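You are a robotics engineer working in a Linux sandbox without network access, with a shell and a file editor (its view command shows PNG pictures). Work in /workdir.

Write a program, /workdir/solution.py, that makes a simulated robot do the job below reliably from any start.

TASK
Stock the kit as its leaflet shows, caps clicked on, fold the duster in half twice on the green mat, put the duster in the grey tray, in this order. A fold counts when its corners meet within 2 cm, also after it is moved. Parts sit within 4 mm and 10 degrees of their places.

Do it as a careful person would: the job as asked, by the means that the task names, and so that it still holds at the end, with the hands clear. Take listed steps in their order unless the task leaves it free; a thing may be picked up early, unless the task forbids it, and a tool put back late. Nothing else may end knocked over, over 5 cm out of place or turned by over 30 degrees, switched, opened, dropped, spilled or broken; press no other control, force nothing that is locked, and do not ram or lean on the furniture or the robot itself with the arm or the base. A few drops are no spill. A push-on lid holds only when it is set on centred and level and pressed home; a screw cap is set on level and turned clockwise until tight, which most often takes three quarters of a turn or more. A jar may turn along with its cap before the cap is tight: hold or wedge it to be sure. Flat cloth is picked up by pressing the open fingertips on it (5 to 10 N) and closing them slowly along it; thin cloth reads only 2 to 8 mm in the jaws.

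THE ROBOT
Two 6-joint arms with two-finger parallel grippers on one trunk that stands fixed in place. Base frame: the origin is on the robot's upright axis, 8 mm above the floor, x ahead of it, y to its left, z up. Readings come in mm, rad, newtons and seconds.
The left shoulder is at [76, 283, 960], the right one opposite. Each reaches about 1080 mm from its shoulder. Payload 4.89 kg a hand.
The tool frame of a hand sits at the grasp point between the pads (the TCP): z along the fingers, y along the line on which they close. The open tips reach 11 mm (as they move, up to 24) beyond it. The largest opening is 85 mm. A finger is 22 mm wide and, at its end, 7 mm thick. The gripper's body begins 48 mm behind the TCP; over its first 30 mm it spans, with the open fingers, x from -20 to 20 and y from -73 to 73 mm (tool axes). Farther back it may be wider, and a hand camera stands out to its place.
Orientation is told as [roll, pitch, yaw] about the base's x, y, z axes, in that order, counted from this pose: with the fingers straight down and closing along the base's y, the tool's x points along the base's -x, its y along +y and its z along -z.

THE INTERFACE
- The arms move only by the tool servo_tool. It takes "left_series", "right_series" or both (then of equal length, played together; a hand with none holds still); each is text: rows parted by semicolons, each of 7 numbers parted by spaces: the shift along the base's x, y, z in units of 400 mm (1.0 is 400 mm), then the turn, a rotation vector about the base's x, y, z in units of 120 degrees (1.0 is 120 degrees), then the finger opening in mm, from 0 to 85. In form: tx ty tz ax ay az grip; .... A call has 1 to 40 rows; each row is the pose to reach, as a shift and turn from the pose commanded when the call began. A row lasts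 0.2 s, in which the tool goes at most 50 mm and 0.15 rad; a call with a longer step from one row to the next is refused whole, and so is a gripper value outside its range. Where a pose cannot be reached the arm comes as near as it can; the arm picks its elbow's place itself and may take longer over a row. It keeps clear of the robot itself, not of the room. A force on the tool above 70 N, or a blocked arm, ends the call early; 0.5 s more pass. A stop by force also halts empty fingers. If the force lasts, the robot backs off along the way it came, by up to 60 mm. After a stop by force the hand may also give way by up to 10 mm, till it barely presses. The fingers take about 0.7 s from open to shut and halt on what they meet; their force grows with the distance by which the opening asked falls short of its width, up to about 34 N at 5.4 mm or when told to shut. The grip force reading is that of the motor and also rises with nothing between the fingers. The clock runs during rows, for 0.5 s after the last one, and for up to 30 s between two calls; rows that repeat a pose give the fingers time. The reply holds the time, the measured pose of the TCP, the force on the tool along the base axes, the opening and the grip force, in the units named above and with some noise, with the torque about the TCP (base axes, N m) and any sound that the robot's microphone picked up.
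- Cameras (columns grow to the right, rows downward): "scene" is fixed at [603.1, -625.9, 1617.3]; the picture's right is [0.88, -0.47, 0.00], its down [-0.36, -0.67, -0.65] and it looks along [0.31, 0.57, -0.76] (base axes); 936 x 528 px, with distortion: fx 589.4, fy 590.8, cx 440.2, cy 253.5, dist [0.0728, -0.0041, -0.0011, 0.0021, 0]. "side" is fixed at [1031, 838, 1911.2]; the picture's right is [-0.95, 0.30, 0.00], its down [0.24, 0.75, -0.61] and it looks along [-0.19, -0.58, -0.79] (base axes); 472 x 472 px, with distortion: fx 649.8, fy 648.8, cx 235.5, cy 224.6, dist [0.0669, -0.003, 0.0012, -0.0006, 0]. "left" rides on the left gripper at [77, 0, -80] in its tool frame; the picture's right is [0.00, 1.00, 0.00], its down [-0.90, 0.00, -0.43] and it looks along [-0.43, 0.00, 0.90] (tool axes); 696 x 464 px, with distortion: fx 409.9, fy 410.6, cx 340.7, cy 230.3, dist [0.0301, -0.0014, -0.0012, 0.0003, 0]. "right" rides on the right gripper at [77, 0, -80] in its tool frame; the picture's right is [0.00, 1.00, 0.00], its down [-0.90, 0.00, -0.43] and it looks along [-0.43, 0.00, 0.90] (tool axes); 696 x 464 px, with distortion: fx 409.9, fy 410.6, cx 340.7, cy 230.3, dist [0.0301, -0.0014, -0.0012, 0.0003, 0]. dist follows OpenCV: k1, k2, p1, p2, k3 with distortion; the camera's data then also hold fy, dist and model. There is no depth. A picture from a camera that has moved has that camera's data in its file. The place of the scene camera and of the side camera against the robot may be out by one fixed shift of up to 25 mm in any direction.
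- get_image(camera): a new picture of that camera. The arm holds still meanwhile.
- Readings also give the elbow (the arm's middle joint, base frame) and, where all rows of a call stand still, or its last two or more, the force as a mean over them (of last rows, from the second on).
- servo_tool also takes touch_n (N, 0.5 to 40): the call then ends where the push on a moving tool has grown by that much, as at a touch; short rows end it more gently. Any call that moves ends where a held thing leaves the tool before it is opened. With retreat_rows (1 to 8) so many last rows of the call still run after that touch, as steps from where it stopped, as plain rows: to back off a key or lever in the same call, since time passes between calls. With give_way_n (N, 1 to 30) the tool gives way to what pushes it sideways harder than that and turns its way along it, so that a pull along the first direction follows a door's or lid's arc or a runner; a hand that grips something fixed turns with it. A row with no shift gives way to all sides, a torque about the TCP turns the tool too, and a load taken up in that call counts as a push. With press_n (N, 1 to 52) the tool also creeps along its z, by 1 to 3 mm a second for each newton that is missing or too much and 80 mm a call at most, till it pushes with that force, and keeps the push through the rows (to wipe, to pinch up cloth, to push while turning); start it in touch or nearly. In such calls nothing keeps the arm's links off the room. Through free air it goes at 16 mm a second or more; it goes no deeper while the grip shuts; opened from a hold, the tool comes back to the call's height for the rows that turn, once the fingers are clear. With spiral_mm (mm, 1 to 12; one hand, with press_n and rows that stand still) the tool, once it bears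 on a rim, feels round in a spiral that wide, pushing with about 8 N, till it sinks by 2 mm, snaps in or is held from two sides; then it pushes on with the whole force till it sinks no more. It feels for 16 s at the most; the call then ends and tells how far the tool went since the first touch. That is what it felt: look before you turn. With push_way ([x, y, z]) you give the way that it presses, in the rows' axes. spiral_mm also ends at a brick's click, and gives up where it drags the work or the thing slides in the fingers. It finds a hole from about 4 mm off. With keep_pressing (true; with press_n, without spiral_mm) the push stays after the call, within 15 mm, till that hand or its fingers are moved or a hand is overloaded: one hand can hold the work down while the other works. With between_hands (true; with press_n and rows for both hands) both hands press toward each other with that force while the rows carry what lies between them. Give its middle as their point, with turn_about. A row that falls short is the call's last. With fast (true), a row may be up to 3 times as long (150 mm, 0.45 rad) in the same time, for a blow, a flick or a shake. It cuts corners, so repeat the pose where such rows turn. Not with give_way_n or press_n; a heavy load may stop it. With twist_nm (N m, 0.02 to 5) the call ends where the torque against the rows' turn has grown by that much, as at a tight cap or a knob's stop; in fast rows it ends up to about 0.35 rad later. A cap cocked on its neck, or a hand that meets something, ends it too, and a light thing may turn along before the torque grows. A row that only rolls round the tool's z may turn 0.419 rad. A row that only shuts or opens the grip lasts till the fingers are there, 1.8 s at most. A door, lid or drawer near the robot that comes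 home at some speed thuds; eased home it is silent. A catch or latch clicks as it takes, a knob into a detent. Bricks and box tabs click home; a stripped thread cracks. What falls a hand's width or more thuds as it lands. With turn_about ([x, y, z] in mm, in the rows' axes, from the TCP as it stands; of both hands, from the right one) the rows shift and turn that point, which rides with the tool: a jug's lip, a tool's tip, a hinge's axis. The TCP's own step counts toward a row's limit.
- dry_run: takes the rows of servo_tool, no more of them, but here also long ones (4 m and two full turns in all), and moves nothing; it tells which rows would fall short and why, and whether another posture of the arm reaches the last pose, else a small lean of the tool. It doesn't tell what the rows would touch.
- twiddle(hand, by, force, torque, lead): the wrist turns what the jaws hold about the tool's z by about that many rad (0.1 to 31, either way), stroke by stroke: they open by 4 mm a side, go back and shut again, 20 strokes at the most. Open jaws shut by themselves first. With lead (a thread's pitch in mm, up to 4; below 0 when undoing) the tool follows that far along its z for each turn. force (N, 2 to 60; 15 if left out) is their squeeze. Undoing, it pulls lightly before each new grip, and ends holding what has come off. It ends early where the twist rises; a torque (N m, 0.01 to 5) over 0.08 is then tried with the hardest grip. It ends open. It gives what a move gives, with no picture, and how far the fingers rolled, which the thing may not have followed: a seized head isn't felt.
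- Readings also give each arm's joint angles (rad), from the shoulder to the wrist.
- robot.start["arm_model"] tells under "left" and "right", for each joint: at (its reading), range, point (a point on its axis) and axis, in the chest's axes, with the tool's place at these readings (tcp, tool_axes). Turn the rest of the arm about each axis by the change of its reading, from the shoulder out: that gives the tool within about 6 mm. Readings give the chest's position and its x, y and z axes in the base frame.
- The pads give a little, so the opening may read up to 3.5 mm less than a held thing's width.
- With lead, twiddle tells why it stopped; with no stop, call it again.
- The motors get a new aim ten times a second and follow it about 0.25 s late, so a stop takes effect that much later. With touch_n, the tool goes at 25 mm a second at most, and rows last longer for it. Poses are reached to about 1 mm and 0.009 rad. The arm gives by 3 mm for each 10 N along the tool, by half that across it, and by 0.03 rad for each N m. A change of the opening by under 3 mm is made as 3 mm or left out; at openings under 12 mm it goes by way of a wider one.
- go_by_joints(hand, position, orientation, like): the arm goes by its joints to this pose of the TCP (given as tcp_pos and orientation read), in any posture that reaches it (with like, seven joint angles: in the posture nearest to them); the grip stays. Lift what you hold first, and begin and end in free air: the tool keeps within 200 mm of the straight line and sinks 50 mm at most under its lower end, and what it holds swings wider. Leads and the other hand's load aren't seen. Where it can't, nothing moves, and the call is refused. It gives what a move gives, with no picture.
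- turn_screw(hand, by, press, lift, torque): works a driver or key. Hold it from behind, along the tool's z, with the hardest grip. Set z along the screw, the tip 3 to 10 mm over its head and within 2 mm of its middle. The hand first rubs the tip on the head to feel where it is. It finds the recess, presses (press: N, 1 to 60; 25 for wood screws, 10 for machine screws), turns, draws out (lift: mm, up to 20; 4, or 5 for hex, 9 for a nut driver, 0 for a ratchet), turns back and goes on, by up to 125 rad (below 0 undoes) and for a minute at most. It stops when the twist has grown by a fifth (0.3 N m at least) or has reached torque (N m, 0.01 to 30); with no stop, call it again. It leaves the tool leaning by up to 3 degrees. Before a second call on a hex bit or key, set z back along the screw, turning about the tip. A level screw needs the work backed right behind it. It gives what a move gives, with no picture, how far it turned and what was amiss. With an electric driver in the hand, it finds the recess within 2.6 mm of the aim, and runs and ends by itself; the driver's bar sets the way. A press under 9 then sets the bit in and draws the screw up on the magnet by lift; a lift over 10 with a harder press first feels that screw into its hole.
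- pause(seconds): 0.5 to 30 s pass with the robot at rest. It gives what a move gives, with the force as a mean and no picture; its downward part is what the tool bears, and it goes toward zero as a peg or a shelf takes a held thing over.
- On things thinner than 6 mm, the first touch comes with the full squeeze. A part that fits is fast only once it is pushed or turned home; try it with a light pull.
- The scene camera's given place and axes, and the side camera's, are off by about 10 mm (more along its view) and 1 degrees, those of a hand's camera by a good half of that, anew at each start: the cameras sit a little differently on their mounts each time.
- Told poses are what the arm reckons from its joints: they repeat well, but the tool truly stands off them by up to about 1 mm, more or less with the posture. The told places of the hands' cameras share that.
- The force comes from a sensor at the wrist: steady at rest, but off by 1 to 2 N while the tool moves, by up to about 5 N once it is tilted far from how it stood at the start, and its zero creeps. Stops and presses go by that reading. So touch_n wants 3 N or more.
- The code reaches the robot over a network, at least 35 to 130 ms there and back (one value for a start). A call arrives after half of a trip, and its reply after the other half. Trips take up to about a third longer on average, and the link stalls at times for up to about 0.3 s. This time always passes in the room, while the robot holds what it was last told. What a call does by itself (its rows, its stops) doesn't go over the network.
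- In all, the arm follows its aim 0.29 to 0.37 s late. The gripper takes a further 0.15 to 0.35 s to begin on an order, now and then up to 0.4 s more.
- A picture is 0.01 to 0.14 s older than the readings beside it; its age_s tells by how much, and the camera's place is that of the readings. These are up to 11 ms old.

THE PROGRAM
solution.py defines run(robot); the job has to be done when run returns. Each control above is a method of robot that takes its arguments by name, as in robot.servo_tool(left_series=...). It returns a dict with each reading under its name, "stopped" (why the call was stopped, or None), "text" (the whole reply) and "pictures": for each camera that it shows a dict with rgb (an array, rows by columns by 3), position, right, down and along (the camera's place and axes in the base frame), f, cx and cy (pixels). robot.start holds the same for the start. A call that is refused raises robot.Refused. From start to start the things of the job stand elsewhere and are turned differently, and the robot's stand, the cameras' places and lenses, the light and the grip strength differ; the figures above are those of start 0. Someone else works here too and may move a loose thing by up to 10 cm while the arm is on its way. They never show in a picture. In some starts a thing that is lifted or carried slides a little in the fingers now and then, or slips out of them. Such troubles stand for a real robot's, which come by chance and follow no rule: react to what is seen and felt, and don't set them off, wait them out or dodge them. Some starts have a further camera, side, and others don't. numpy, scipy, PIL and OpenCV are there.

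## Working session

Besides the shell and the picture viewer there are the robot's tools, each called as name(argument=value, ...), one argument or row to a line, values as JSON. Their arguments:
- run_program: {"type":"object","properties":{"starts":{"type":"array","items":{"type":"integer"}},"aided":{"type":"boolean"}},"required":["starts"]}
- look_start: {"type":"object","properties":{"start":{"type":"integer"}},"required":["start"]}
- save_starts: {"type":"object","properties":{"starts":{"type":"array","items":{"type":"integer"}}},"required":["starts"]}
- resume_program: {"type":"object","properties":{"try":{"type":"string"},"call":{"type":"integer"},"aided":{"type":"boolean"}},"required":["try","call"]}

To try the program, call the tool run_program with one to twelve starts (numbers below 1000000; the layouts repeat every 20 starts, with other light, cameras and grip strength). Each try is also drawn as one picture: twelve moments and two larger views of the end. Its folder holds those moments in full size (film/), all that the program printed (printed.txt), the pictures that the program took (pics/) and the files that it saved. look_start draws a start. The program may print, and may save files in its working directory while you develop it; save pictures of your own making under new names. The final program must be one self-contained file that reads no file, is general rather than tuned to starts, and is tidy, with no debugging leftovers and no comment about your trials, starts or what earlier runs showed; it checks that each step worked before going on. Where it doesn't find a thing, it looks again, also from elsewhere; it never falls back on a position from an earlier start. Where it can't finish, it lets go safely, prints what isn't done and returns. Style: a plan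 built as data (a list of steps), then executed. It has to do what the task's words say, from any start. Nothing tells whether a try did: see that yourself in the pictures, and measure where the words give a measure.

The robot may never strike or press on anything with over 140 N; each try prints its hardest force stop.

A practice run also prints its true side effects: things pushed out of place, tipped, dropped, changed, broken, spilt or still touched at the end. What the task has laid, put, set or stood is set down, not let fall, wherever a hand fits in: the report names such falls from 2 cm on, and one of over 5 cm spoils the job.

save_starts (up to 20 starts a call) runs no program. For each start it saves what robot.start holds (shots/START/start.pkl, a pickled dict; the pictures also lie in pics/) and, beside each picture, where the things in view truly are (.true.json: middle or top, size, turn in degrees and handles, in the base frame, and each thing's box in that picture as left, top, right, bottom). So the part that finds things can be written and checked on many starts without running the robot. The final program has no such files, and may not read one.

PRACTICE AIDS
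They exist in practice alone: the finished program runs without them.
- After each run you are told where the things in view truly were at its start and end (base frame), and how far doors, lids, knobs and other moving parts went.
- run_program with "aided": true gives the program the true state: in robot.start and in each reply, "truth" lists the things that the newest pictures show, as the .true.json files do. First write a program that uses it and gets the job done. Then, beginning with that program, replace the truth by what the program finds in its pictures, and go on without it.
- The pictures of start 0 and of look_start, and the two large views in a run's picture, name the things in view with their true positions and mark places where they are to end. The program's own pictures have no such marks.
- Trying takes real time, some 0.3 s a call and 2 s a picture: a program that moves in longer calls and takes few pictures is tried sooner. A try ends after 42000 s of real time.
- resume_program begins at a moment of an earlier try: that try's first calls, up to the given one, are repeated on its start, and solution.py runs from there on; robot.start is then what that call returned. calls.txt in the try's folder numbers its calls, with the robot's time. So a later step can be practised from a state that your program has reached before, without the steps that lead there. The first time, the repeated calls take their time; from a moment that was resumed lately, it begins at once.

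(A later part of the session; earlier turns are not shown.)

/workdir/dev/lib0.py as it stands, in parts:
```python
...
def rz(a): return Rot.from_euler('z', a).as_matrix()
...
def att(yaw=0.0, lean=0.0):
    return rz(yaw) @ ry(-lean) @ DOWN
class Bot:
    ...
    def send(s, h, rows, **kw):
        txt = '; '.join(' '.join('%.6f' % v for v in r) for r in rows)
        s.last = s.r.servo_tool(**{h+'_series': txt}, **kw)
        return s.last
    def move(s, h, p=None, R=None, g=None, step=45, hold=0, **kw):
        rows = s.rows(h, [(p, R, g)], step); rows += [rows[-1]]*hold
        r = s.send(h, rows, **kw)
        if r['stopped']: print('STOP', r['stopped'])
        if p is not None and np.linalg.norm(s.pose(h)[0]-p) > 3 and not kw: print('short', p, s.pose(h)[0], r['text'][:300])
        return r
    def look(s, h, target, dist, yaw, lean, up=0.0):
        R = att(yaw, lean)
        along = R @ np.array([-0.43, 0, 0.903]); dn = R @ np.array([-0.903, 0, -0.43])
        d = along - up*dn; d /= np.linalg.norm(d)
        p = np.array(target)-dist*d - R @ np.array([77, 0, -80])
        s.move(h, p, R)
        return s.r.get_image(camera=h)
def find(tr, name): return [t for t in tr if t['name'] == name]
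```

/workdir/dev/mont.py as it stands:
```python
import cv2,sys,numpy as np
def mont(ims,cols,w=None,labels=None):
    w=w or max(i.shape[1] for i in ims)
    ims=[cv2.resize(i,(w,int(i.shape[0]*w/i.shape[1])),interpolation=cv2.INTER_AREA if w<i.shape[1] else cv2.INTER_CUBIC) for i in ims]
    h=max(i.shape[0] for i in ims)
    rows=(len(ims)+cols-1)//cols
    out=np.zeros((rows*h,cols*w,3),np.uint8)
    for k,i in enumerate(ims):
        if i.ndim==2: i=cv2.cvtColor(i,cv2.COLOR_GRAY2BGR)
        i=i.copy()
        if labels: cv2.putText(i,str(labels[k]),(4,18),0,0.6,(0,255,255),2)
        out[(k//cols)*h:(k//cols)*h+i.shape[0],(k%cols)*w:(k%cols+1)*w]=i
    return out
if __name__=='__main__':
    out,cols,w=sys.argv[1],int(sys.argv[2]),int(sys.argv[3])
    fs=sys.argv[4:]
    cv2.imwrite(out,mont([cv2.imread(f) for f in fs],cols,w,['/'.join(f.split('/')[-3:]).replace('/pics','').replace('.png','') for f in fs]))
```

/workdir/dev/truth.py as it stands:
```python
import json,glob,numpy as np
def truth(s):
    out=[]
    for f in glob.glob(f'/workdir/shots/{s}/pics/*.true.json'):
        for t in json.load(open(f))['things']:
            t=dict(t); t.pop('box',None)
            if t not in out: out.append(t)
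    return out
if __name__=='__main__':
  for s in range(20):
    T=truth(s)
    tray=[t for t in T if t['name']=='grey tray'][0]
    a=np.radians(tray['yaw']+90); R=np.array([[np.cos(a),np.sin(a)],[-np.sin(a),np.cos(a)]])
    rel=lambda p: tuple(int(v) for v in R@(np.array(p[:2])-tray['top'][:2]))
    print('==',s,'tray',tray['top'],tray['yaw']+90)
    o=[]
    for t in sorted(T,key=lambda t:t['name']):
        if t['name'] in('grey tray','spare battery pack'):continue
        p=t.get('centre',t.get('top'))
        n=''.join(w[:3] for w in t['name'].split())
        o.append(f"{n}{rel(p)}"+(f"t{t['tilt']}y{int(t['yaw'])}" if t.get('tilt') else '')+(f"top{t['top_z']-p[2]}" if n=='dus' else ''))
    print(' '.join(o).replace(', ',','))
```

View /workdir/v/a.png

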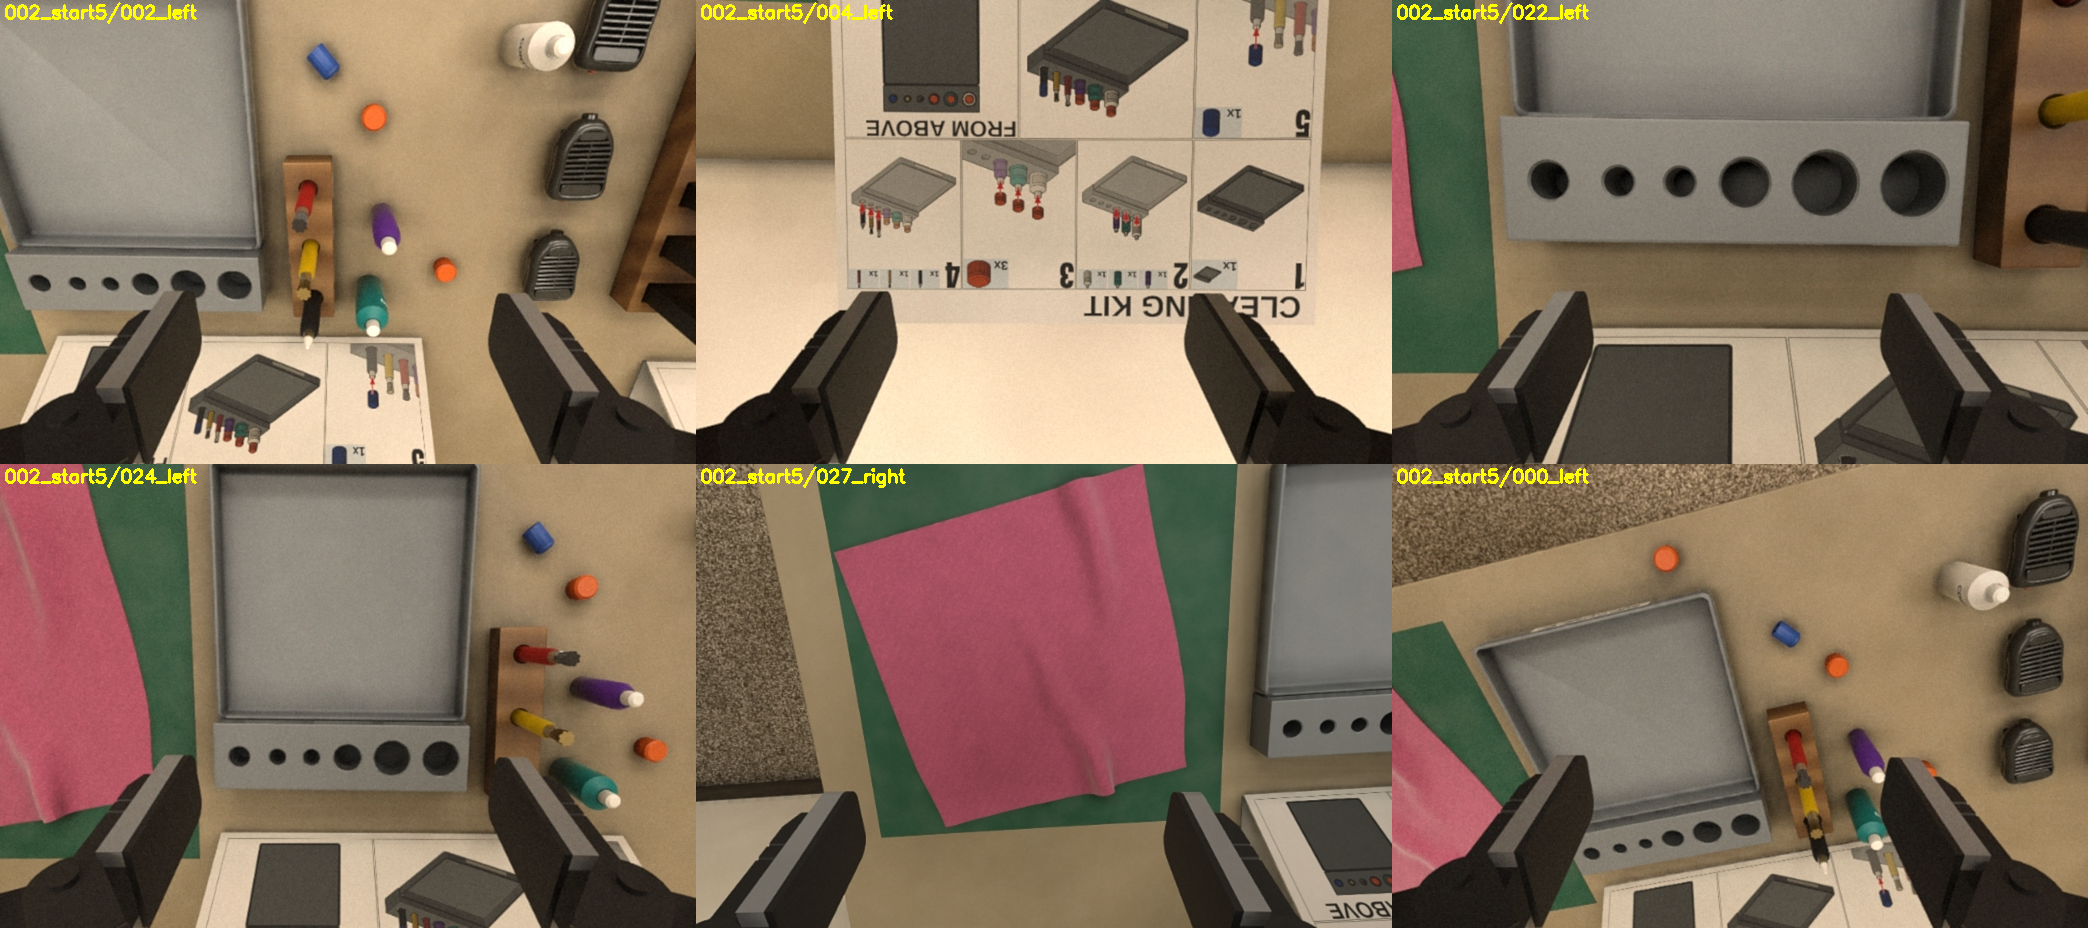

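```bash
cd /workdir; python3 - <<'E'
import sys; sys.path.insert(0,'dev')
from truth import truth
import numpy as np
L=np.array([60,420]);Rr=np.array([60,-420])
for s in range(20):
    T=truth(s)
    tray=[t for t in T if t['name']=='grey tray'][0]
    a=np.radians(tray['yaw']+90); R=np.array([[np.cos(a),np.sin(a)],[-np.sin(a),np.cos(a)]])
    d=[t for t in T if t['name']=='duster'][0]; m=[t for t in T if t['name']=='green mat'][0]
    C=np.array(d['own_corners'])[:,:2]
    rel=(C-m['top'][:2])@R.T
    e=np.linalg.norm(C-np.roll(C,-1,0),axis=1)
    soc=np.array([[152,100],[152,-100]])@R+tray['top'][:2]
    far=max(np.linalg.norm(np.array(t['centre'][:2])-L) for t in T if any(k in t['name'] for k in('cap','bottle','tube','pen')))
    print(s,'L',np.linalg.norm(C-L,axis=1).astype(int),'R',np.linalg.norm(C-Rr,axis=1).astype(int),'edges',e.astype(int),'rel',rel.astype(int).tolist(),'soc',np.linalg.norm(soc-L,axis=1).astype(int),int(far), [int(c[2]-m['top'][2]) for c in d['own_corners']])
E
```

```text
0 L [ 807 1087 1261 1048] R [666 661 988 989] edges [327 335 301 333] rel [[-194, 127], [-136, -194], [190, -122], [135, 173]] soc [895 964] 954 [2, 1, 1, 1]
1 L [ 675  976 1120  889] R [597 575 904 915] edges [326 335 302 333] rel [[-178, 142], [-120, -178], [207, -107], [151, 189]] soc [712 796] 714 [1, 0, 1, 0]
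2 L [ 663  930 1122  930] R [624 516 852 914] edges [326 335 301 333] rel [[-191, 159], [-143, -164], [185, -103], [139, 194]] soc [803 855] 867 [2, 1, 1, 1]
3 L [ 708  984 1165  962] R [495 402 735 784] edges [327 335 301 332] rel [[-187, 155], [-138, -168], [190, -104], [143, 192]] soc [815 879] 872 [1, 1, 1, 1]
4 L [ 612  924 1047  808] R [617 602 929 937] edges [327 334 301 333] rel [[-193, 131], [-123, -188], [200, -104], [135, 189]] soc [648 729] 803 [2, 1, 1, 1]
5 L [508 808 958 743] R [690 610 946 993] edges [327 335 301 333] rel [[-189, 116], [-127, -205], [199, -129], [140, 165]] soc [615 658] 643 [2, 1, 1, 1]
6 L [ 784 1069 1238 1023] R [651 643 970 973] edges [328 335 300 333] rel [[-188, 146], [-137, -178], [191, -113], [142, 183]] soc [858 936] 902 [1, 0, 1, 0]
7 L [ 783 1035 1243 1058] R [650 575 911 953] edges [328 336 301 333] rel [[-187, 119], [-135, -204], [194, -138], [142, 158]] soc [931 972] 1015 [1, 1, 1, 1]
8 L [ 670  979 1108  871] R [481 448 774 790] edges [328 334 300 333] rel [[-194, 155], [-136, -167], [190, -96], [136, 199]] soc [700 794] 736 [2, 1, 1, 1]
9 L [ 599  907 1039  807] R [578 526 858 886] edges [327 335 301 332] rel [[-204, 114], [-138, -205], [187, -124], [123, 170]] soc [664 731] 715 [2, 1, 1, 1]
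10 L [ 849 1120 1306 1099] R [505 493 817 822] edges [327 335 301 333] rel [[-181, 130], [-139, -194], [191, -139], [151, 159]] soc [924 997] 889 [2, 1, 1, 1]
11 L [ 633  939 1075  842] R [637 618 947 956] edges [327 335 301 332] rel [[-195, 128], [-137, -194], [190, -121], [134, 174]] soc [677 755] 668 [1, 1, 1, 1]
12 L [ 661  956 1111  891] R [652 616 947 968] edges [327 335 301 333] rel [[-188, 162], [-141, -161], [188, -101], [143, 197]] soc [729 810] 746 [2, 1, 1, 1]
13 L [ 810 1050 1269 1092] R [692 615 951 996] edges [327 336 302 333] rel [[-194, 129], [-139, -193], [189, -123], [135, 173]] soc [ 984 1020] 1042 [1, 0, 1, 0]
14 L [ 675  941 1135  942] R [496 360 695 766] edges [327 335 302 333] rel [[-188, 161], [-142, -162], [187, -104], [143, 194]] soc [809 863] 899 [1, 1, 1, 1]
15 L [ 877 1174 1324 1090] R [ 680  738 1052 1012] edges [327 336 301 333] rel [[-179, 146], [-126, -177], [202, -110], [151, 186]] soc [893 994] 942 [2, 1, 1, 1]
16 L [ 718  990 1176  975] R [562 480 815 859] edges [327 335 301 333] rel [[-194, 129], [-138, -193], [189, -122], [135, 173]] soc [845 897] 928 [1, 1, 1, 1]
17 L [ 745 1021 1201  994] R [666 626 959 981] edges [326 335 301 332] rel [[-193, 128], [-138, -193], [189, -123], [136, 173]] soc [854 914] 897 [2, 1, 1, 1]
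18 L [504 807 952 734] R [628 523 859 920] edges [327 336 301 334] rel [[-189, 139], [-129, -182], [198, -107], [141, 188]] soc [596 651] 688 [2, 1, 1, 1]
19 L [ 761 1051 1213  993] R [661 655 981 983] edges [328 334 301 333] rel [[-190, 141], [-138, -182], [189, -117], [140, 180]] soc [829 908] 883 [1, 0, 1, 0]
```

```bash
cd /workdir; cat >> dev/lib0.py <<'E'
def unit(v): return np.array(v,float)/np.linalg.norm(v)
def brief(r,h): 
    extra=[l for l in r['text'].split('\n') if not l.startswith(('left','right','chest','time_s'))]
    return f"t={r['time_s']} p={r[h+'_tcp_pos']} F={r[h+'_ft_force']} w={r[h+'_gripper_width']} gf={r[h+'_gripper_force']} {extra}"
def corners(r):
    d=find(r['truth'],'duster')
    return np.array(d[0]['own_corners']) if d else None
def dus(r):
    d=find(r['truth'],'duster')
    return {k:v for k,v in d[0].items() if k not in('box','name')} if d else None
np.set_printoptions(precision=1,suppress=True,linewidth=200)
E
cat > dev/e2.py <<'E'
def run(robot):
    b = Bot(robot); T = robot.start['truth']; t0=time.time()
    tray = find(T,'grey tray')[0]; a = np.radians(tray['yaw']+90); o = np.array(tray['top'])-[0,0,4]
    W = lambda x,y,z: o+rz(a)@np.array([x,y,z])
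    Z=np.array([0,0,1.]); C=corners(robot.start); C[:,2]=o[2]
    A=(C[0]+C[3])/2; B=(C[1]+C[2])/2; e=unit(C[2]-C[1]); u=np.cross(e,Z)
    yaw=np.arctan2(e[1],e[0])
    A=B-u*325
    P=A+u*18
    b.move('left',W(-250,100,250),att(a))
    b.move('right',P+Z*150,att(yaw),30)
    b.move('right',P+Z*32,att(yaw),30)
    r=b.move('right',P+Z*15,att(yaw),30,touch_n=4); print(brief(r,'right'))
    b.look('left',P+Z*20+u*60,380,yaw-0.3,0.65,0.2)
    rows=[[0]*6+[g] for g in [30,30,30,26,22,18,14,10,6,0,0,0]]; b.grip['right']=0
    r=b.send('right',rows,press_n=7); print(brief(r,'right'),dus(r))
    robot.get_image(camera='left')
    L=np.linalg.norm(B-P)
    for f,h in [(0.05,60),(0.3,130),(0.55,150),(0.8,110),(0.97,45)]:
        r=b.move('right',P+u*L*f+Z*(h+10),att(yaw),step=25); print(brief(r,'right'),dus(r),time.time()-t0)
        robot.get_image(camera='left')
    r=b.move('right',g=40,hold=2)
    robot.get_image(camera='left')
    r=b.move('right',B+Z*150+u*20); print(brief(r,'right'),dus(r))
    robot.get_image(camera='left')
    r=b.look('right',B-u*80,420,yaw,-0.3,0.15); print(dus(r))
E
cat dev/lib0.py dev/e2.py > solution.py
```

```text
(no output)
```

run_program(
  starts=[5],
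  aided=true,
)

```text
start 5: the program ran to its end; ended at 28 s after 24 calls; force stops 0; side effects: none; picture: runs/003_start5/film.png
truly, at the start (base frame, mm): contact cleaner bottle middle [393.0, 719.0, 774.0], turned 56.0 degrees; screen cleaner bottle middle [656.0, 662.0, 774.0], turned -172.0 degrees; swab tube middle [569.0, 651.0, 774.0], turned 145.0 degrees; soft brush middle [552.0, 573.0, 792.0], turned -75.0 degrees; brass brush middle [610.0, 588.0, 792.0], turned -75.0 degrees; contact pen middle [668.0, 604.0, 789.0], turned -75.0 degrees; bottle cap middle [373.0, 446.0, 743.0], turned 172.0 degrees; bottle cap middle [611.0, 733.0, 743.0], turned 28.0 degrees; bottle cap middle [478.0, 615.0, 743.0], turned -98.0 degrees; pen cap middle [445.0, 561.0, 743.0], turned 56.0 degrees; duster middle [699.0, 55.0, 736.0], its own corners [[478.0, 130.0, 736.0], [616.0, -167.0, 735.0], [915.0, -14.0, 735.0], [786.0, 258.0, 735.0]], 97% lying open; green mat top [690.0, 63.0, 734.0], turned -76.0 degrees; grey tray top [542.0, 397.0, 738.0], turned -76.0 degrees; brush holder middle [610.0, 588.0, 748.0], turned -75.0 degrees; cleaning kit middle [574.0, 405.0, 754.0], turned -76.0 degrees; small microphone middle [357.0, 779.0, 749.0], turned -79.0 degrees
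truly, at the end (base frame, mm): contact cleaner bottle middle [393.0, 719.0, 774.0], turned 56.0 degrees; screen cleaner bottle middle [656.0, 662.0, 774.0], turned -172.0 degrees; swab tube middle [569.0, 651.0, 774.0], turned 145.0 degrees; soft brush middle [552.0, 573.0, 792.0], turned -75.0 degrees; brass brush middle [610.0, 588.0, 792.0], turned -75.0 degrees; contact pen middle [668.0, 604.0, 789.0], turned -75.0 degrees; bottle cap middle [373.0, 446.0, 743.0], turned 172.0 degrees; bottle cap middle [611.0, 733.0, 743.0], turned 28.0 degrees; bottle cap middle [478.0, 615.0, 743.0], turned -98.0 degrees; pen cap middle [445.0, 561.0, 743.0], turned 56.0 degrees; duster middle [698.0, 56.0, 736.0], its own corners [[478.0, 141.0, 736.0], [616.0, -167.0, 735.0], [915.0, -14.0, 735.0], [780.0, 261.0, 735.0]], 97% lying open; green mat top [690.0, 63.0, 734.0], turned -76.0 degrees; grey tray top [542.0, 397.0, 738.0], turned -76.0 degrees; cleaning kit middle [574.0, 405.0, 754.0], turned -76.0 degrees
 0.97} 23.43007779121399
t=16.2 p=[667.6, 100.9, 874.2] F=[-0.4, -0.3, -0.8] w=0.0 gf=31.4 [] {'centre': [698.0, 56.0, 736.0], 'corners': [[478.0, 141.0, 736.0], [616.0, -167.0, 735.0], [915.0, -14.0, 735.0], [780.0, 261.0, 735.0]], 'top_z': 756.0, 'own_corners': [[478.0, 141.0, 736.0], [616.0, -167.0, 735.0], [915.0, -14.0, 735.0], [780.0, 261.0, 735.0]], 'lies_open': 0.97} 25.228978157043457
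t=17.9 p=[702.6, 32.4, 894.3] F=[-0.3, -0.2, -0.4] w=0.0 gf=31.9 [] {'centre': [698.0, 56.0, 736.0], 'corners': [[478.0, 141.0, 736.0], [616.0, -167.0, 735.0], [915.0, -14.0, 735.0], [780.0, 261.0, 735.0]], 'top_z': 756.0, 'own_corners': [[478.0, 141.0, 736.0], [616.0, -167.0, 735.0], [915.0, -14.0, 735.0], [780.0, 261.0, 735.0]], 'lies_open': 0.97} 26.771364450454712
t=19.7 p=[737.1, -35.4, 853.9] F=[-0.4, 0.2, -0.1] w=0.0 gf=31.4 [] {'centre': [698.0, 56.0, 736.0], 'corners': [[478.0, 141.0, 736.0], [616.0, -167.0, 735.0], [915.0, -14.0, 735.0], [780.0, 261.0, 735.0]], 'top_z': 756.0, 'own_corners': [[478.0, 141.0, 736.0], [616.0, -167.0, 735.0], [915.0, -14.0, 735.0], [780.0, 261.0, 735.0]], 'lies_open': 0.97} 28.52566170692444
t=21.5 p=[761.7, -82.4, 788.6] F=[-0.1, -0.6, 0.4] w=0.0 gf=31.3 [] {'centre': [698.0, 56.0, 736.0], 'corners': [[478.0, 141.0, 736.0], [616.0, -167.0, 735.0], [915.0, -14.0, 735.0], [780.0, 261.0, 735.0]], 'top_z': 756.0, 'own_corners': [[478.0, 141.0, 736.0], [616.0, -167.0, 735.0], [915.0, -14.0, 735.0], [780.0, 261.0, 735.0]], 'lies_open': 0.97} 30.073766946792603
t=25.2 p=[774.8, -108.5, 884.4] F=[-0.6, -0.1, -0.4] w=40.0 gf=0.1 [] {'centre': [698.0, 56.0, 736.0], 'corners': [[478.0, 141.0, 736.0], [616.0, -167.0, 735.0], [915.0, -14.0, 735.0], [780.0, 261.0, 735.0]], 'top_z': 756.0, 'own_corners': [[478.0, 141.0, 736.0], [616.0, -167.0, 735.0], [915.0, -14.0, 735.0], [780.0, 261.0, 735.0]], 'lies_open': 0.97}
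short [ 775.2    4.3 1054.8] [ 773.7  -26.6 1007.8] time_s: 27.4
left_tcp_pos: [467.9, 97.2, 973.8]
left_orientation: [-0.004, -0.651, 0.174]
left_ft_force: [-0.1, 0.5, -0.8]
left_torque: [-0.09, -0.09, -0.1]
left_gripper_width: 85.2
left_gripper_force: 0.0
left_joint angles: [0.609, 0.089, 0.0, 2.224, 2.81, 2.009, 0.668]
left_elbow: [86.8, 392.9, 13
{'centre': [698.0, 56.0, 736.0], 'corners': [[478.0, 141.0, 736.0], [616.0, -167.0, 735.0], [915.0, -14.0, 735.0], [780.0, 261.0, 735.0]], 'top_z': 756.0, 'own_corners': [[478.0, 141.0, 736.0], [616.0, -167.0, 735.0], [915.0, -14.0, 735.0], [780.0, 261.0, 735.0]], 'lies_open': 0.97}
```

```bash
cd /workdir; head -3 runs/003_start5/printed.txt | cut -c1-400; cat > dev/last.sh <<'E'
#!/bin/bash
# usage: last.sh cols width glob [sed range]
R=$(ls -d /workdir/runs/* | tail -1)
python3 /workdir/dev/mont.py /workdir/v/a.png $1 $2 $(ls $R/pics/$3 | grep -v /000_ | sed -n "${4:-1,\$}p")
E
chmod +x dev/last.sh; dev/last.sh 2 696 '*.png' 1,4
```

```text
STOP stopped in row 1 (right hand): the force on the tool changed by as much as was asked; the commanded pose now lies on the row's line, as far along as the tool got
t=6.2 p=[626.6, 182.2, 760.1] F=[-0.7, -0.5, 1.8] w=29.9 gf=0.5 ["stopped in row 1 (right hand): the force on the tool changed by as much as was asked; the commanded pose now lies on the row's line, as far along as the tool got"]
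t=12.8 p=[626.2, 183.5, 760.5] F=[-0.1, 0.9, 7.5] w=0.0 gf=31.4 [] {'centre': [698.0, 56.0, 736.0], 'corners': [[478.0, 141.0, 736.0], [616.0, -167.0, 735.0], [915.0, -14.0, 735.0], [780.0, 261.0, 735.0]], 'top_z': 756.0, 'own_corners': [[478.0, 141.0, 736.0], [616.0, -167.0, 735.0], [915.0, -14.0, 735.0], [780.0, 261.0, 735.0]], 'lies_open': 0.97}
```

View /workdir/v/a.png

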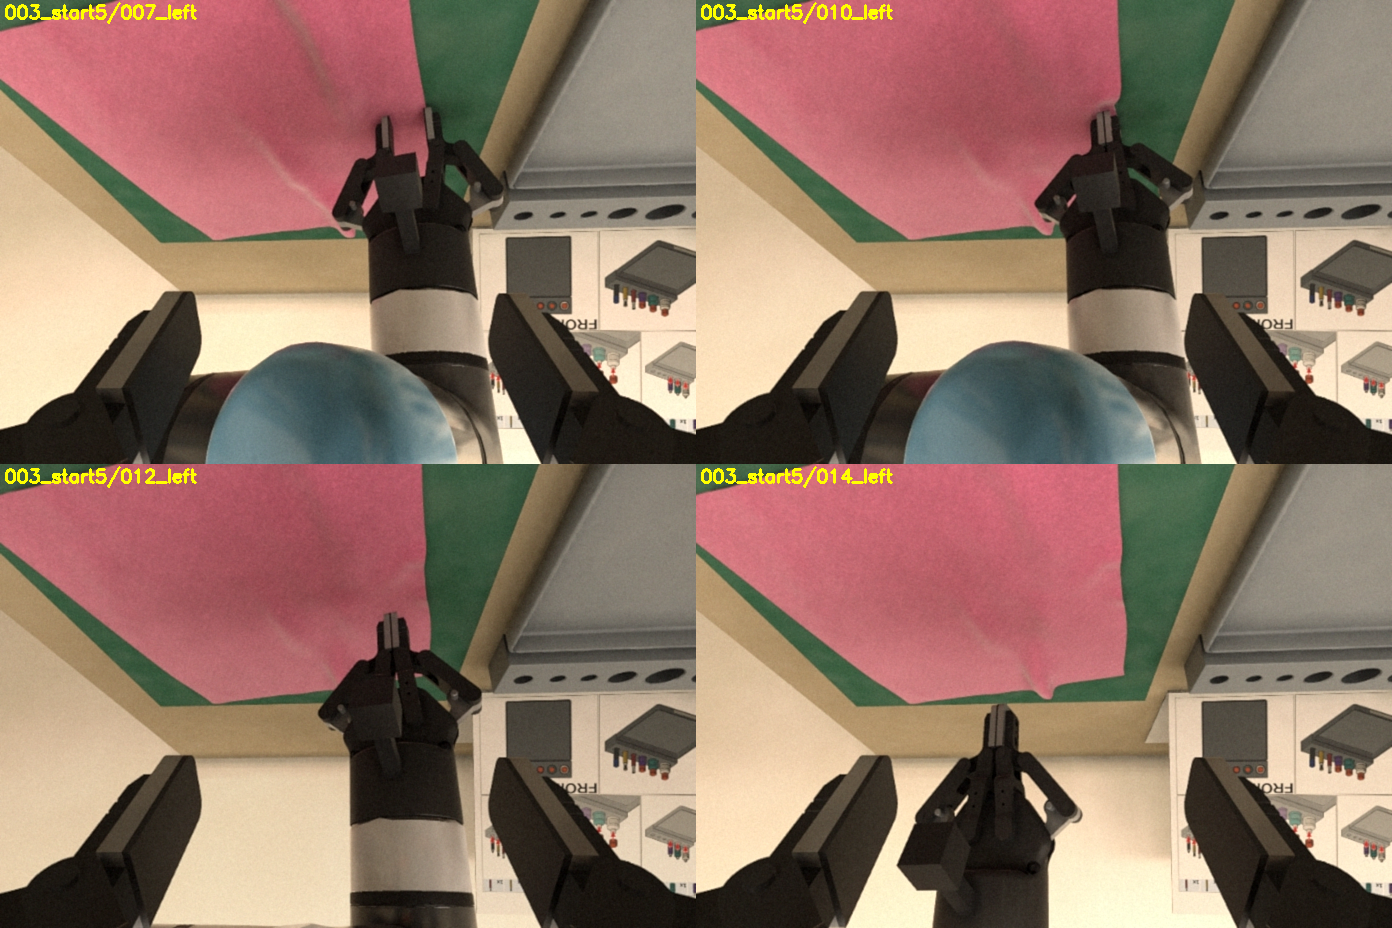

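```bash
cd /workdir; cat >> dev/lib0.py <<'E'
def print(*a):
    with open('log.txt','a') as f: f.write(' '.join(str(x) for x in a)+'\n')
Z=np.array([0,0,1.])
def setup(robot):
    b = Bot(robot); T = robot.start['truth']
    tray = find(T,'grey tray')[0]; a = np.radians(tray['yaw']+90); o = np.array(tray['top'])-[0,0,4]
    W = lambda x,y,z: o+rz(a)@np.array([x,y,z])
    return b,T,a,o,W
E
sed -i "s/if r\['stopped'\]: print('STOP', r\['stopped'\])/if r['stopped'] and 'as was asked' not in r['stopped']: print('STOP', r['stopped'])/" dev/lib0.py
cat > dev/e2.py <<'E'
def run(robot):
    b,T,a,o,W=setup(robot)
    C=corners(robot.start); C[:,2]=o[2]
    e=unit(C[2]-C[1]); u=np.cross(e,Z)
    yaw=np.arctan2(e[1],e[0])
    b.move('left',W(-250,100,250),att(a))
    for k,(s,inset,g) in enumerate([(40,22,30),(125,30,45),(210,40,60),(295,10,40)]):
        P=C[1]+e*s-u*inset
        b.move('right',P+Z*100,att(yaw),g)
        b.move('right',P+Z*32,att(yaw),g)
        r=b.move('right',P+Z*10,att(yaw),g,touch_n=4); print(s,inset,g,brief(r,'right')[:90])
        if k==0: b.look('left',P+Z*20+e*100,380,yaw-0.4,0.85,0.2)
        rows=[[0]*6+[x] for x in [g,g,*range(g,3,-4),0,0,0]]; b.grip['right']=0
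        r=b.send('right',rows,press_n=7); print(brief(r,'right'))
        robot.get_image(camera='right')
        r=b.move('right',P+Z*70); print(brief(r,'right'),dus(r)['top_z'])
        robot.get_image(camera='right')
        robot.get_image(camera='left')
        b.move('right',P+Z*30); b.move('right',g=g); b.move('right',P+Z*100)
E
cat dev/lib0.py dev/e2.py > solution.py
```

```text
(no output)
```

run_program(
  starts=[5],
  aided=true,
)

```text
start 5: the program ran to its end; ended at 57 s after 47 calls; force stops 0; side effects: none; picture: runs/004_start5/film.png
truly, at the start (base frame, mm): contact cleaner bottle middle [393.0, 719.0, 774.0], turned 56.0 degrees; screen cleaner bottle middle [656.0, 662.0, 774.0], turned -172.0 degrees; swab tube middle [569.0, 651.0, 774.0], turned 145.0 degrees; soft brush middle [552.0, 573.0, 792.0], turned -75.0 degrees; brass brush middle [610.0, 588.0, 792.0], turned -75.0 degrees; contact pen middle [668.0, 604.0, 789.0], turned -75.0 degrees; bottle cap middle [373.0, 446.0, 743.0], turned 172.0 degrees; bottle cap middle [611.0, 733.0, 743.0], turned 28.0 degrees; bottle cap middle [478.0, 615.0, 743.0], turned -98.0 degrees; pen cap middle [445.0, 561.0, 743.0], turned 56.0 degrees; duster middle [699.0, 55.0, 736.0], its own corners [[478.0, 130.0, 736.0], [616.0, -167.0, 735.0], [915.0, -14.0, 735.0], [786.0, 258.0, 735.0]], 97% lying open; green mat top [690.0, 63.0, 734.0], turned -76.0 degrees; grey tray top [542.0, 397.0, 738.0], turned -76.0 degrees; brush holder middle [610.0, 588.0, 748.0], turned -75.0 degrees; cleaning kit middle [574.0, 405.0, 754.0], turned -76.0 degrees; small microphone middle [357.0, 779.0, 749.0], turned -79.0 degrees
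truly, at the end (base frame, mm): contact cleaner bottle middle [393.0, 719.0, 774.0], turned 56.0 degrees; screen cleaner bottle middle [656.0, 662.0, 774.0], turned -172.0 degrees; swab tube middle [569.0, 651.0, 774.0], turned 145.0 degrees; soft brush middle [552.0, 573.0, 792.0], turned -75.0 degrees; brass brush middle [610.0, 588.0, 792.0], turned -75.0 degrees; contact pen middle [668.0, 604.0, 789.0], turned -75.0 degrees; bottle cap middle [373.0, 446.0, 743.0], turned 172.0 degrees; bottle cap middle [611.0, 733.0, 743.0], turned 28.0 degrees; bottle cap middle [478.0, 615.0, 743.0], turned -98.0 degrees; pen cap middle [445.0, 561.0, 743.0], turned 56.0 degrees; duster middle [700.0, 51.0, 737.0], its own corners [[478.0, 130.0, 736.0], [642.0, -165.0, 735.0], [907.0, -29.0, 735.0], [786.0, 258.0, 735.0]], 93% lying open; green mat top [690.0, 63.0, 734.0], turned -76.0 degrees; grey tray top [542.0, 397.0, 738.0], turned -76.0 degrees
```

```bash
cd /workdir; R=$(ls -d runs/* | tail -1); ls $R; cat $(find $R -name log.txt); dev/last.sh 3 560 '*.png'
```

```text
calls.txt
film
film.png
log.txt
pics
printed.txt
solution.py
40 22 30 t=8.1 p=[641.7, -128.9, 759.8] F=[-0.5, 0.4, 1.5] w=29.6 gf=0.1 ["stopped in row 1 (right 
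short [ 504.  -100.2  932.4] [499.7 -91.1 933. ] time_s: 11.6
left_tcp_pos: [499.7, -91.1, 933.0]
left_orientation: [-0.004, -0.829, 0.077]
left_ft_force: [0.1, 0.6, -0.6]
left_torque: [-0.09, -0.08, -0.13]
left_gripper_width: 85.2
left_gripper_force: 0.0
left_joint angles: [0.876, 0.531, 0.0, 1.85, 2.946, 2.213, 0.759]
left_elbow: [192.0, 249.9, 
t=12.9 p=[641.6, -128.9, 759.6] F=[-1.6, -1.1, 4.7] w=29.9 gf=0.5 []
t=14.8 p=[641.7, -129.9, 801.9] F=[-0.7, -0.1, -0.6] w=0.0 gf=31.2 [] 757.0
125 30 45 t=22.8 p=[713.4, -83.7, 758.4] F=[-1.4, 0.1, 2.6] w=44.9 gf=0.1 ["stopped in row 1 (right 
t=29.5 p=[714.7, -84.4, 760.5] F=[0.1, -2.1, 6.3] w=2.0 gf=39.2 []
short [713.6 -83.4 804. ] [712.1 -82.5 800.8] time_s: 30.7
left_tcp_pos: [499.7, -91.0, 933.2]
left_orientation: [-0.007, -0.831, 0.077]
left_ft_force: [0.0, 0.3, -0.4]
left_torque: [-0.07, -0.03, -0.1]
left_gripper_width: 85.2
left_gripper_force: 0.1
left_joint angles: [0.876, 0.531, 0.0, 1.85, 2.951, 2.213, 0.757]
left_elbow: [192.1, 250.0, 1
t=30.7 p=[712.1, -82.5, 800.8] F=[0.0, -0.1, -0.7] w=2.0 gf=38.8 [] 789.0
short [784.7 -35.7 834. ] [758.3 -53.2 833.8] time_s: 36.7
left_tcp_pos: [499.8, -90.9, 933.1]
left_orientation: [-0.007, -0.831, 0.079]
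left_ft_force: [0.0, 0.5, -0.5]
left_torque: [-0.07, -0.06, -0.11]
left_gripper_width: 85.2
left_gripper_force: 0.1
left_joint angles: [0.876, 0.531, 0.0, 1.85, 2.951, 2.213, 0.757]
left_elbow: [192.1, 250.0, 
short [784.7 -35.7 766. ] [758.3 -53.5 834. ] time_s: 37.8
left_tcp_pos: [499.8, -90.9, 933.2]
left_orientation: [-0.007, -0.831, 0.079]
left_ft_force: [-0.1, 0.2, -0.6]
left_torque: [-0.06, -0.09, -0.08]
left_gripper_width: 85.2
left_gripper_force: 0.0
left_joint angles: [0.876, 0.531, 0.0, 1.85, 2.951, 2.213, 0.757]
left_elbow: [192.1, 250.0,
210 40 60 t=38.8 p=[758.3, -53.4, 833.9] F=[-0.8, -0.5, 0.6] w=60.0 gf=0.0 []
t=39.8 p=[758.1, -53.6, 831.7] F=[-0.6, -0.4, -0.3] w=60.0 gf=0.2 []
short [784.7 -35.7 804. ] [758.  -53.6 831.7] time_s: 41.6
left_tcp_pos: [499.7, -91.0, 933.2]
left_orientation: [-0.007, -0.831, 0.077]
left_ft_force: [0.0, 0.6, -0.8]
left_torque: [-0.08, -0.07, -0.13]
left_gripper_width: 85.2
left_gripper_force: 0.1
left_joint angles: [0.876, 0.531, 0.0, 1.85, 2.951, 2.213, 0.757]
left_elbow: [192.1, 250.0, 
t=41.6 p=[758.0, -53.6, 831.7] F=[-0.5, -0.6, 0.0] w=0.0 gf=30.8 [] 759.0
short [784.7 -35.7 764. ] [758.  -53.6 831.7] time_s: 42.9
left_tcp_pos: [499.7, -91.0, 933.2]
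left_orientation: [-0.007, -0.831, 0.079]
left_ft_force: [-0.1, 0.3, -0.6]
left_torque: [-0.06, -0.08, -0.08]
left_gripper_width: 85.2
left_gripper_force: 0.1
left_joint angles: [0.876, 0.531, 0.0, 1.85, 2.951, 2.213, 0.757]
left_elbow: [192.1, 250.0,
short [784.7 -35.7 834. ] [758.  -53.6 831.7] time_s: 45.7
left_tcp_pos: [499.7, -91.0, 933.2]
left_orientation: [-0.007, -0.831, 0.077]
left_ft_force: [-0.1, 0.4, -0.7]
left_torque: [-0.06, -0.08, -0.1]
left_gripper_width: 85.2
left_gripper_force: 0.0
left_joint angles: [0.876, 0.531, 0.0, 1.85, 2.951, 2.213, 0.757]
left_elbow: [192.1, 250.0, 
short [874.1 -23.7 834. ] [758.  -53.6 831.7] time_s: 47.4
left_tcp_pos: [499.7, -91.0, 933.2]
left_orientation: [-0.007, -0.831, 0.077]
left_ft_force: [0.2, 0.4, -0.6]
left_torque: [-0.07, -0.04, -0.1]
left_gripper_width: 85.2
left_gripper_force: 0.0
left_joint angles: [0.876, 0.531, 0.0, 1.85, 2.951, 2.213, 0.757]
left_elbow: [192.1, 250.0, 1
short [874.1 -23.7 766. ] [758.  -53.6 831.7] time_s: 48.4
left_tcp_pos: [499.7, -91.0, 933.2]
left_orientation: [-0.007, -0.831, 0.079]
left_ft_force: [0.2, 0.1, -0.4]
left_torque: [-0.03, -0.02, -0.06]
left_gripper_width: 85.2
left_gripper_force: 0.1
left_joint angles: [0.876, 0.531, 0.0, 1.85, 2.951, 2.213, 0.757]
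left_elbow: [192.1, 250.0, 
295 10 40 t=49.5 p=[758.0, -53.6, 831.7] F=[-0.4, 0.1, -0.1] w=40.0 gf=0.0 []
t=50.6 p=[758.2, -53.4, 829.9] F=[-0.6, -0.2, 0.7] w=40.0 gf=0.1 []
short [874.1 -23.7 804. ] [758.1 -53.4 829.9] time_s: 52.5
left_tcp_pos: [499.7, -91.0, 933.2]
left_orientation: [-0.007, -0.831, 0.077]
left_ft_force: [0.0, 0.4, -0.4]
left_torque: [-0.07, -0.04, -0.1]
left_gripper_width: 85.2
left_gripper_force: 0.1
left_joint angles: [0.876, 0.531, 0.0, 1.85, 2.951, 2.213, 0.757]
left_elbow: [192.1, 250.0, 1
t=52.5 p=[758.1, -53.4, 829.9] F=[-0.6, -0.7, 0.8] w=0.0 gf=30.2 [] 759.0
short [874.1 -23.7 764. ] [758.1 -53.4 829.9] time_s: 53.8
left_tcp_pos: [499.7, -91.0, 933.2]
left_orientation: [-0.007, -0.831, 0.079]
left_ft_force: [0.0, 0.1, -0.6]
left_torque: [-0.05, -0.06, -0.07]
left_gripper_width: 85.2
left_gripper_force: 0.0
left_joint angles: [0.876, 0.531, 0.0, 1.85, 2.951, 2.213, 0.757]
left_elbow: [192.1, 250.0, 
short [874.1 -23.7 834. ] [758.1 -53.4 829.9] time_s: 56.5
left_tcp_pos: [499.7, -91.0, 933.2]
left_orientation: [-0.007, -0.831, 0.077]
left_ft_force: [0.0, 0.5, -0.5]
left_torque: [-0.07, -0.05, -0.11]
left_gripper_width: 85.2
left_gripper_force: 0.0
left_joint angles: [0.876, 0.531, 0.0, 1.85, 2.951, 2.213, 0.757]
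left_elbow: [192.1, 250.0, 
```

View /workdir/v/a.png

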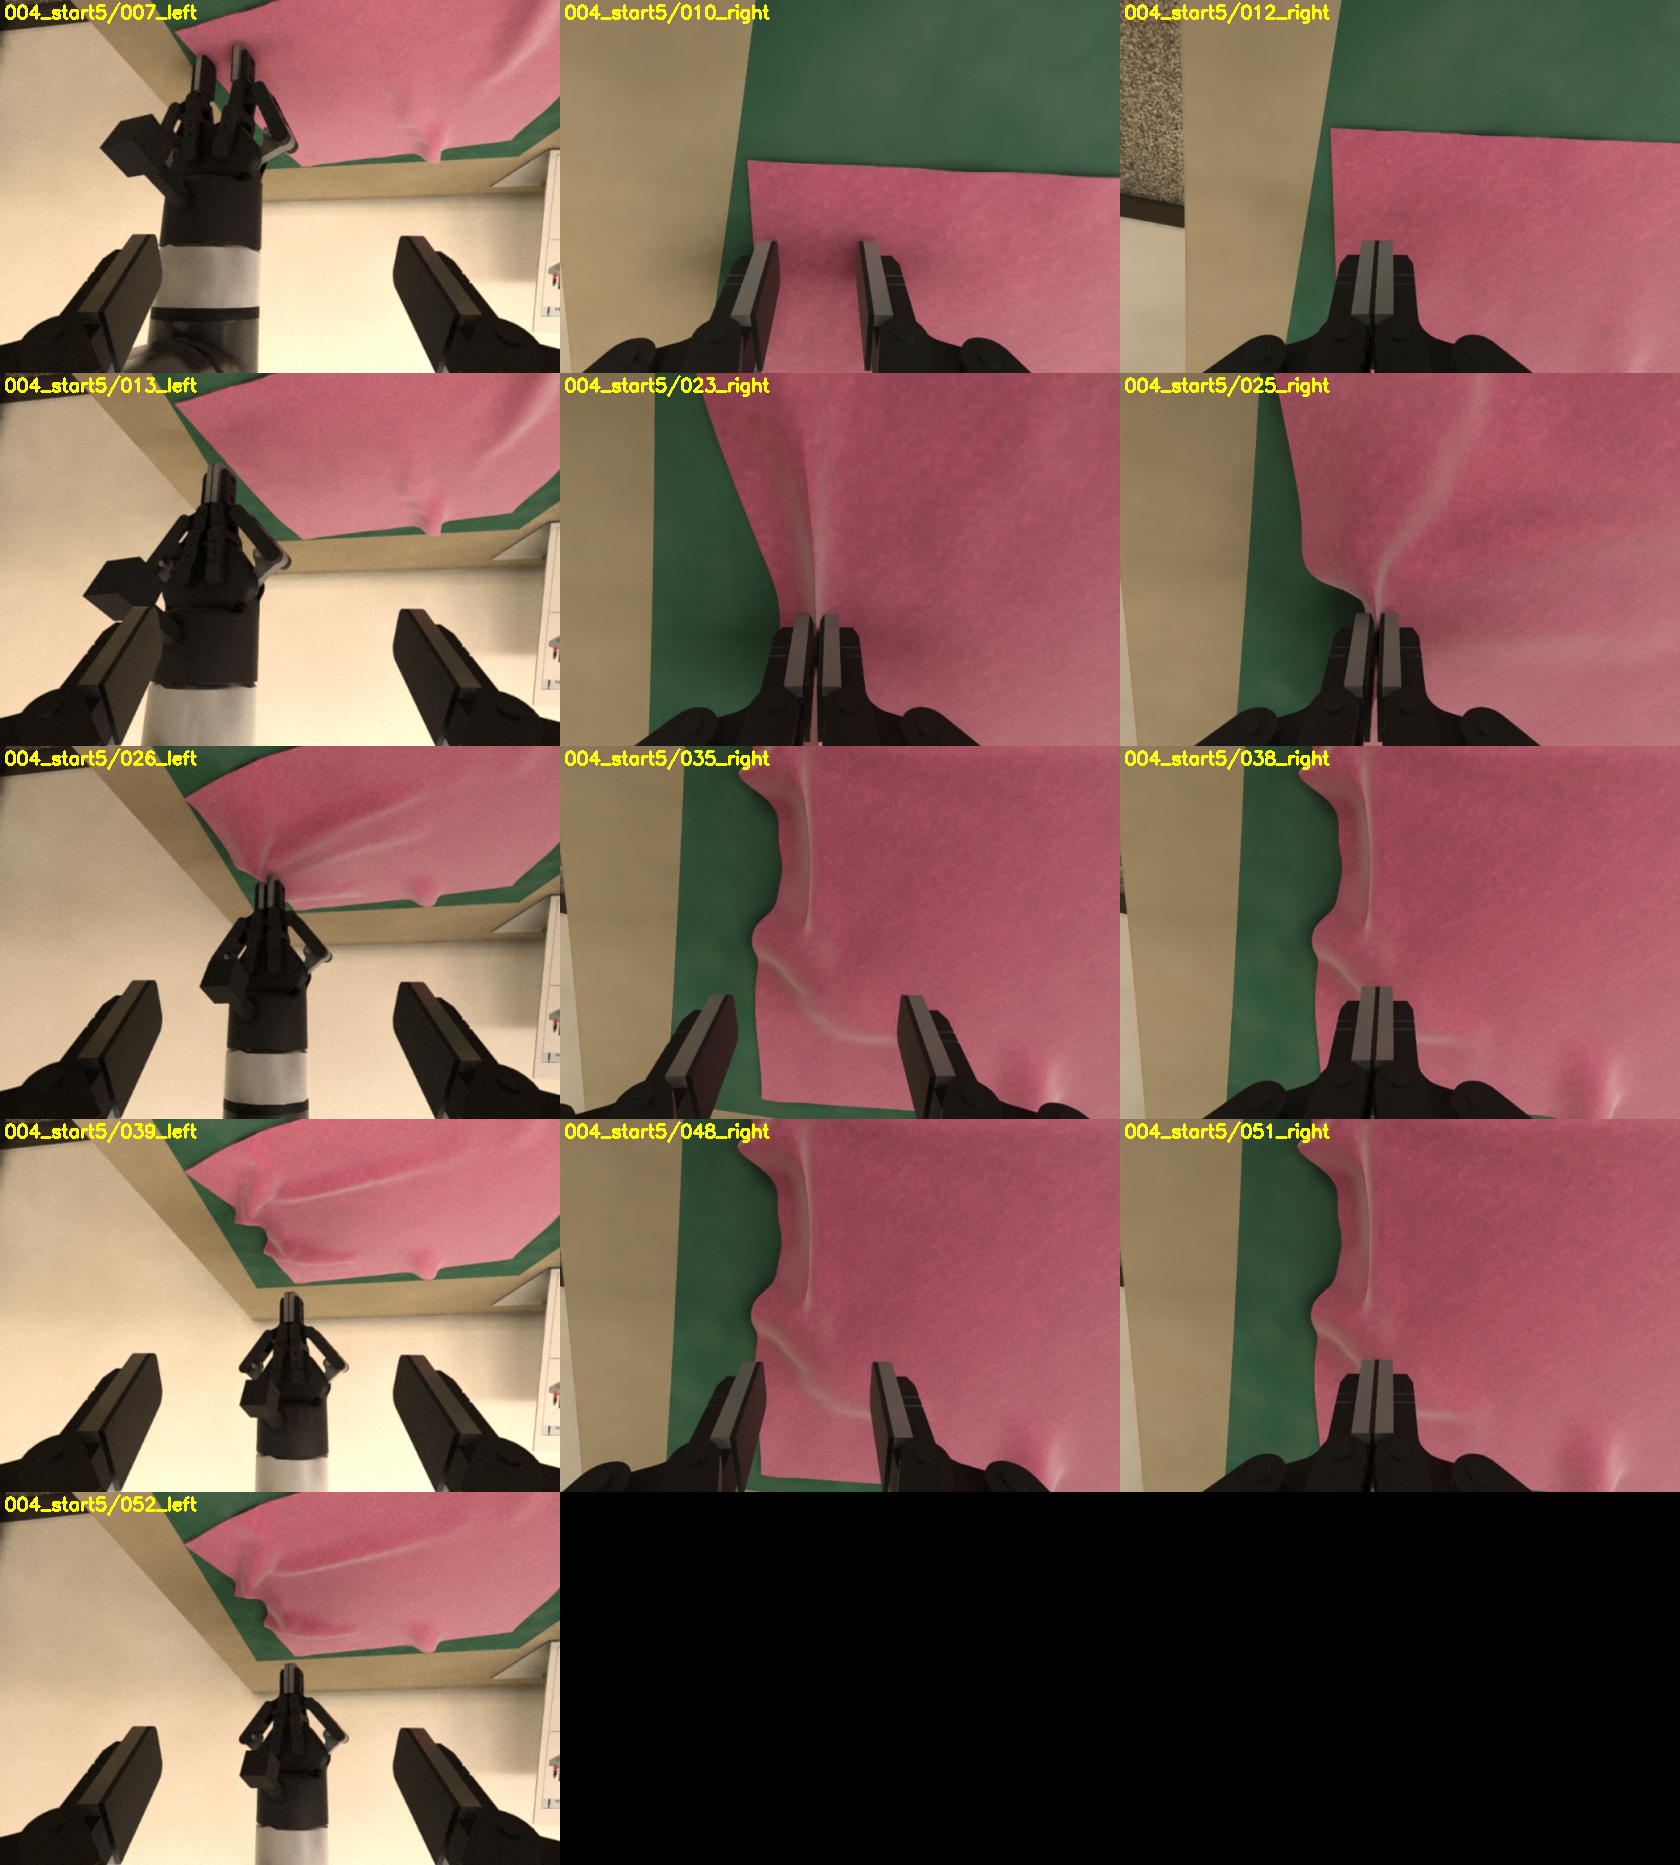

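```bash
cd /workdir; sed -i "s/print('short', p, s.pose(h)\[0\], r\['text'\]\[:300\])/print('short', p, brief(r,h))/" dev/lib0.py
cat >> dev/lib0.py <<'E'
def pinch(b,h,P,R,g=45,force=7):
    b.move(h,P+Z*100,R,g)
    b.move(h,P+Z*34,R,g)
    r=b.move(h,P+Z*10,R,g,touch_n=4)
    rows=[[0]*6+[x] for x in [g,g,*range(g,3,-4),0,0]]; b.grip[h]=0
    r=b.send(h,rows,press_n=force,push_way=[0,0,-1]); print('pinch',h,brief(r,h))
    return r
def cs(r):
    d=dus(r); return (np.array(d['own_corners']).astype(int).tolist(),d['top_z'],d['lies_open'],{k:v for k,v in d.items() if k not in('own_corners','top_z','lies_open','centre','corners')}) if d else None
E
cat > dev/e2.py <<'E'
def run(robot):
    b,T,a,o,W=setup(robot)
    C=corners(robot.start); C[:,2]=o[2]
    B=(C[1]+C[2])/2; e=unit(C[2]-C[1]); u=np.cross(e,Z)
    yaw=np.arctan2(e[1],e[0])
    P=B-u*(320-30)
    b.move('left',np.array([450,700,1100]),att(0))
    pinch(b,'right',P,att(yaw))
    L=np.linalg.norm(B-P)
    for f,h in [(0.05,60),(0.3,130),(0.55,150),(0.8,110),(1.0,45)]:
        r=b.move('right',P+u*L*f+Z*(h+10),att(yaw),step=25); print(r['right_gripper_width'],cs(r))
        robot.get_image(camera='scene')
    r=b.move('right',g=40,hold=2)
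    r=b.move('right',B+Z*150+u*20); print(cs(r))
    r=b.look('right',B-u*80,420,yaw,-0.3,0.15)
E
cat dev/lib0.py dev/e2.py > solution.py
```

```text
(no output)
```

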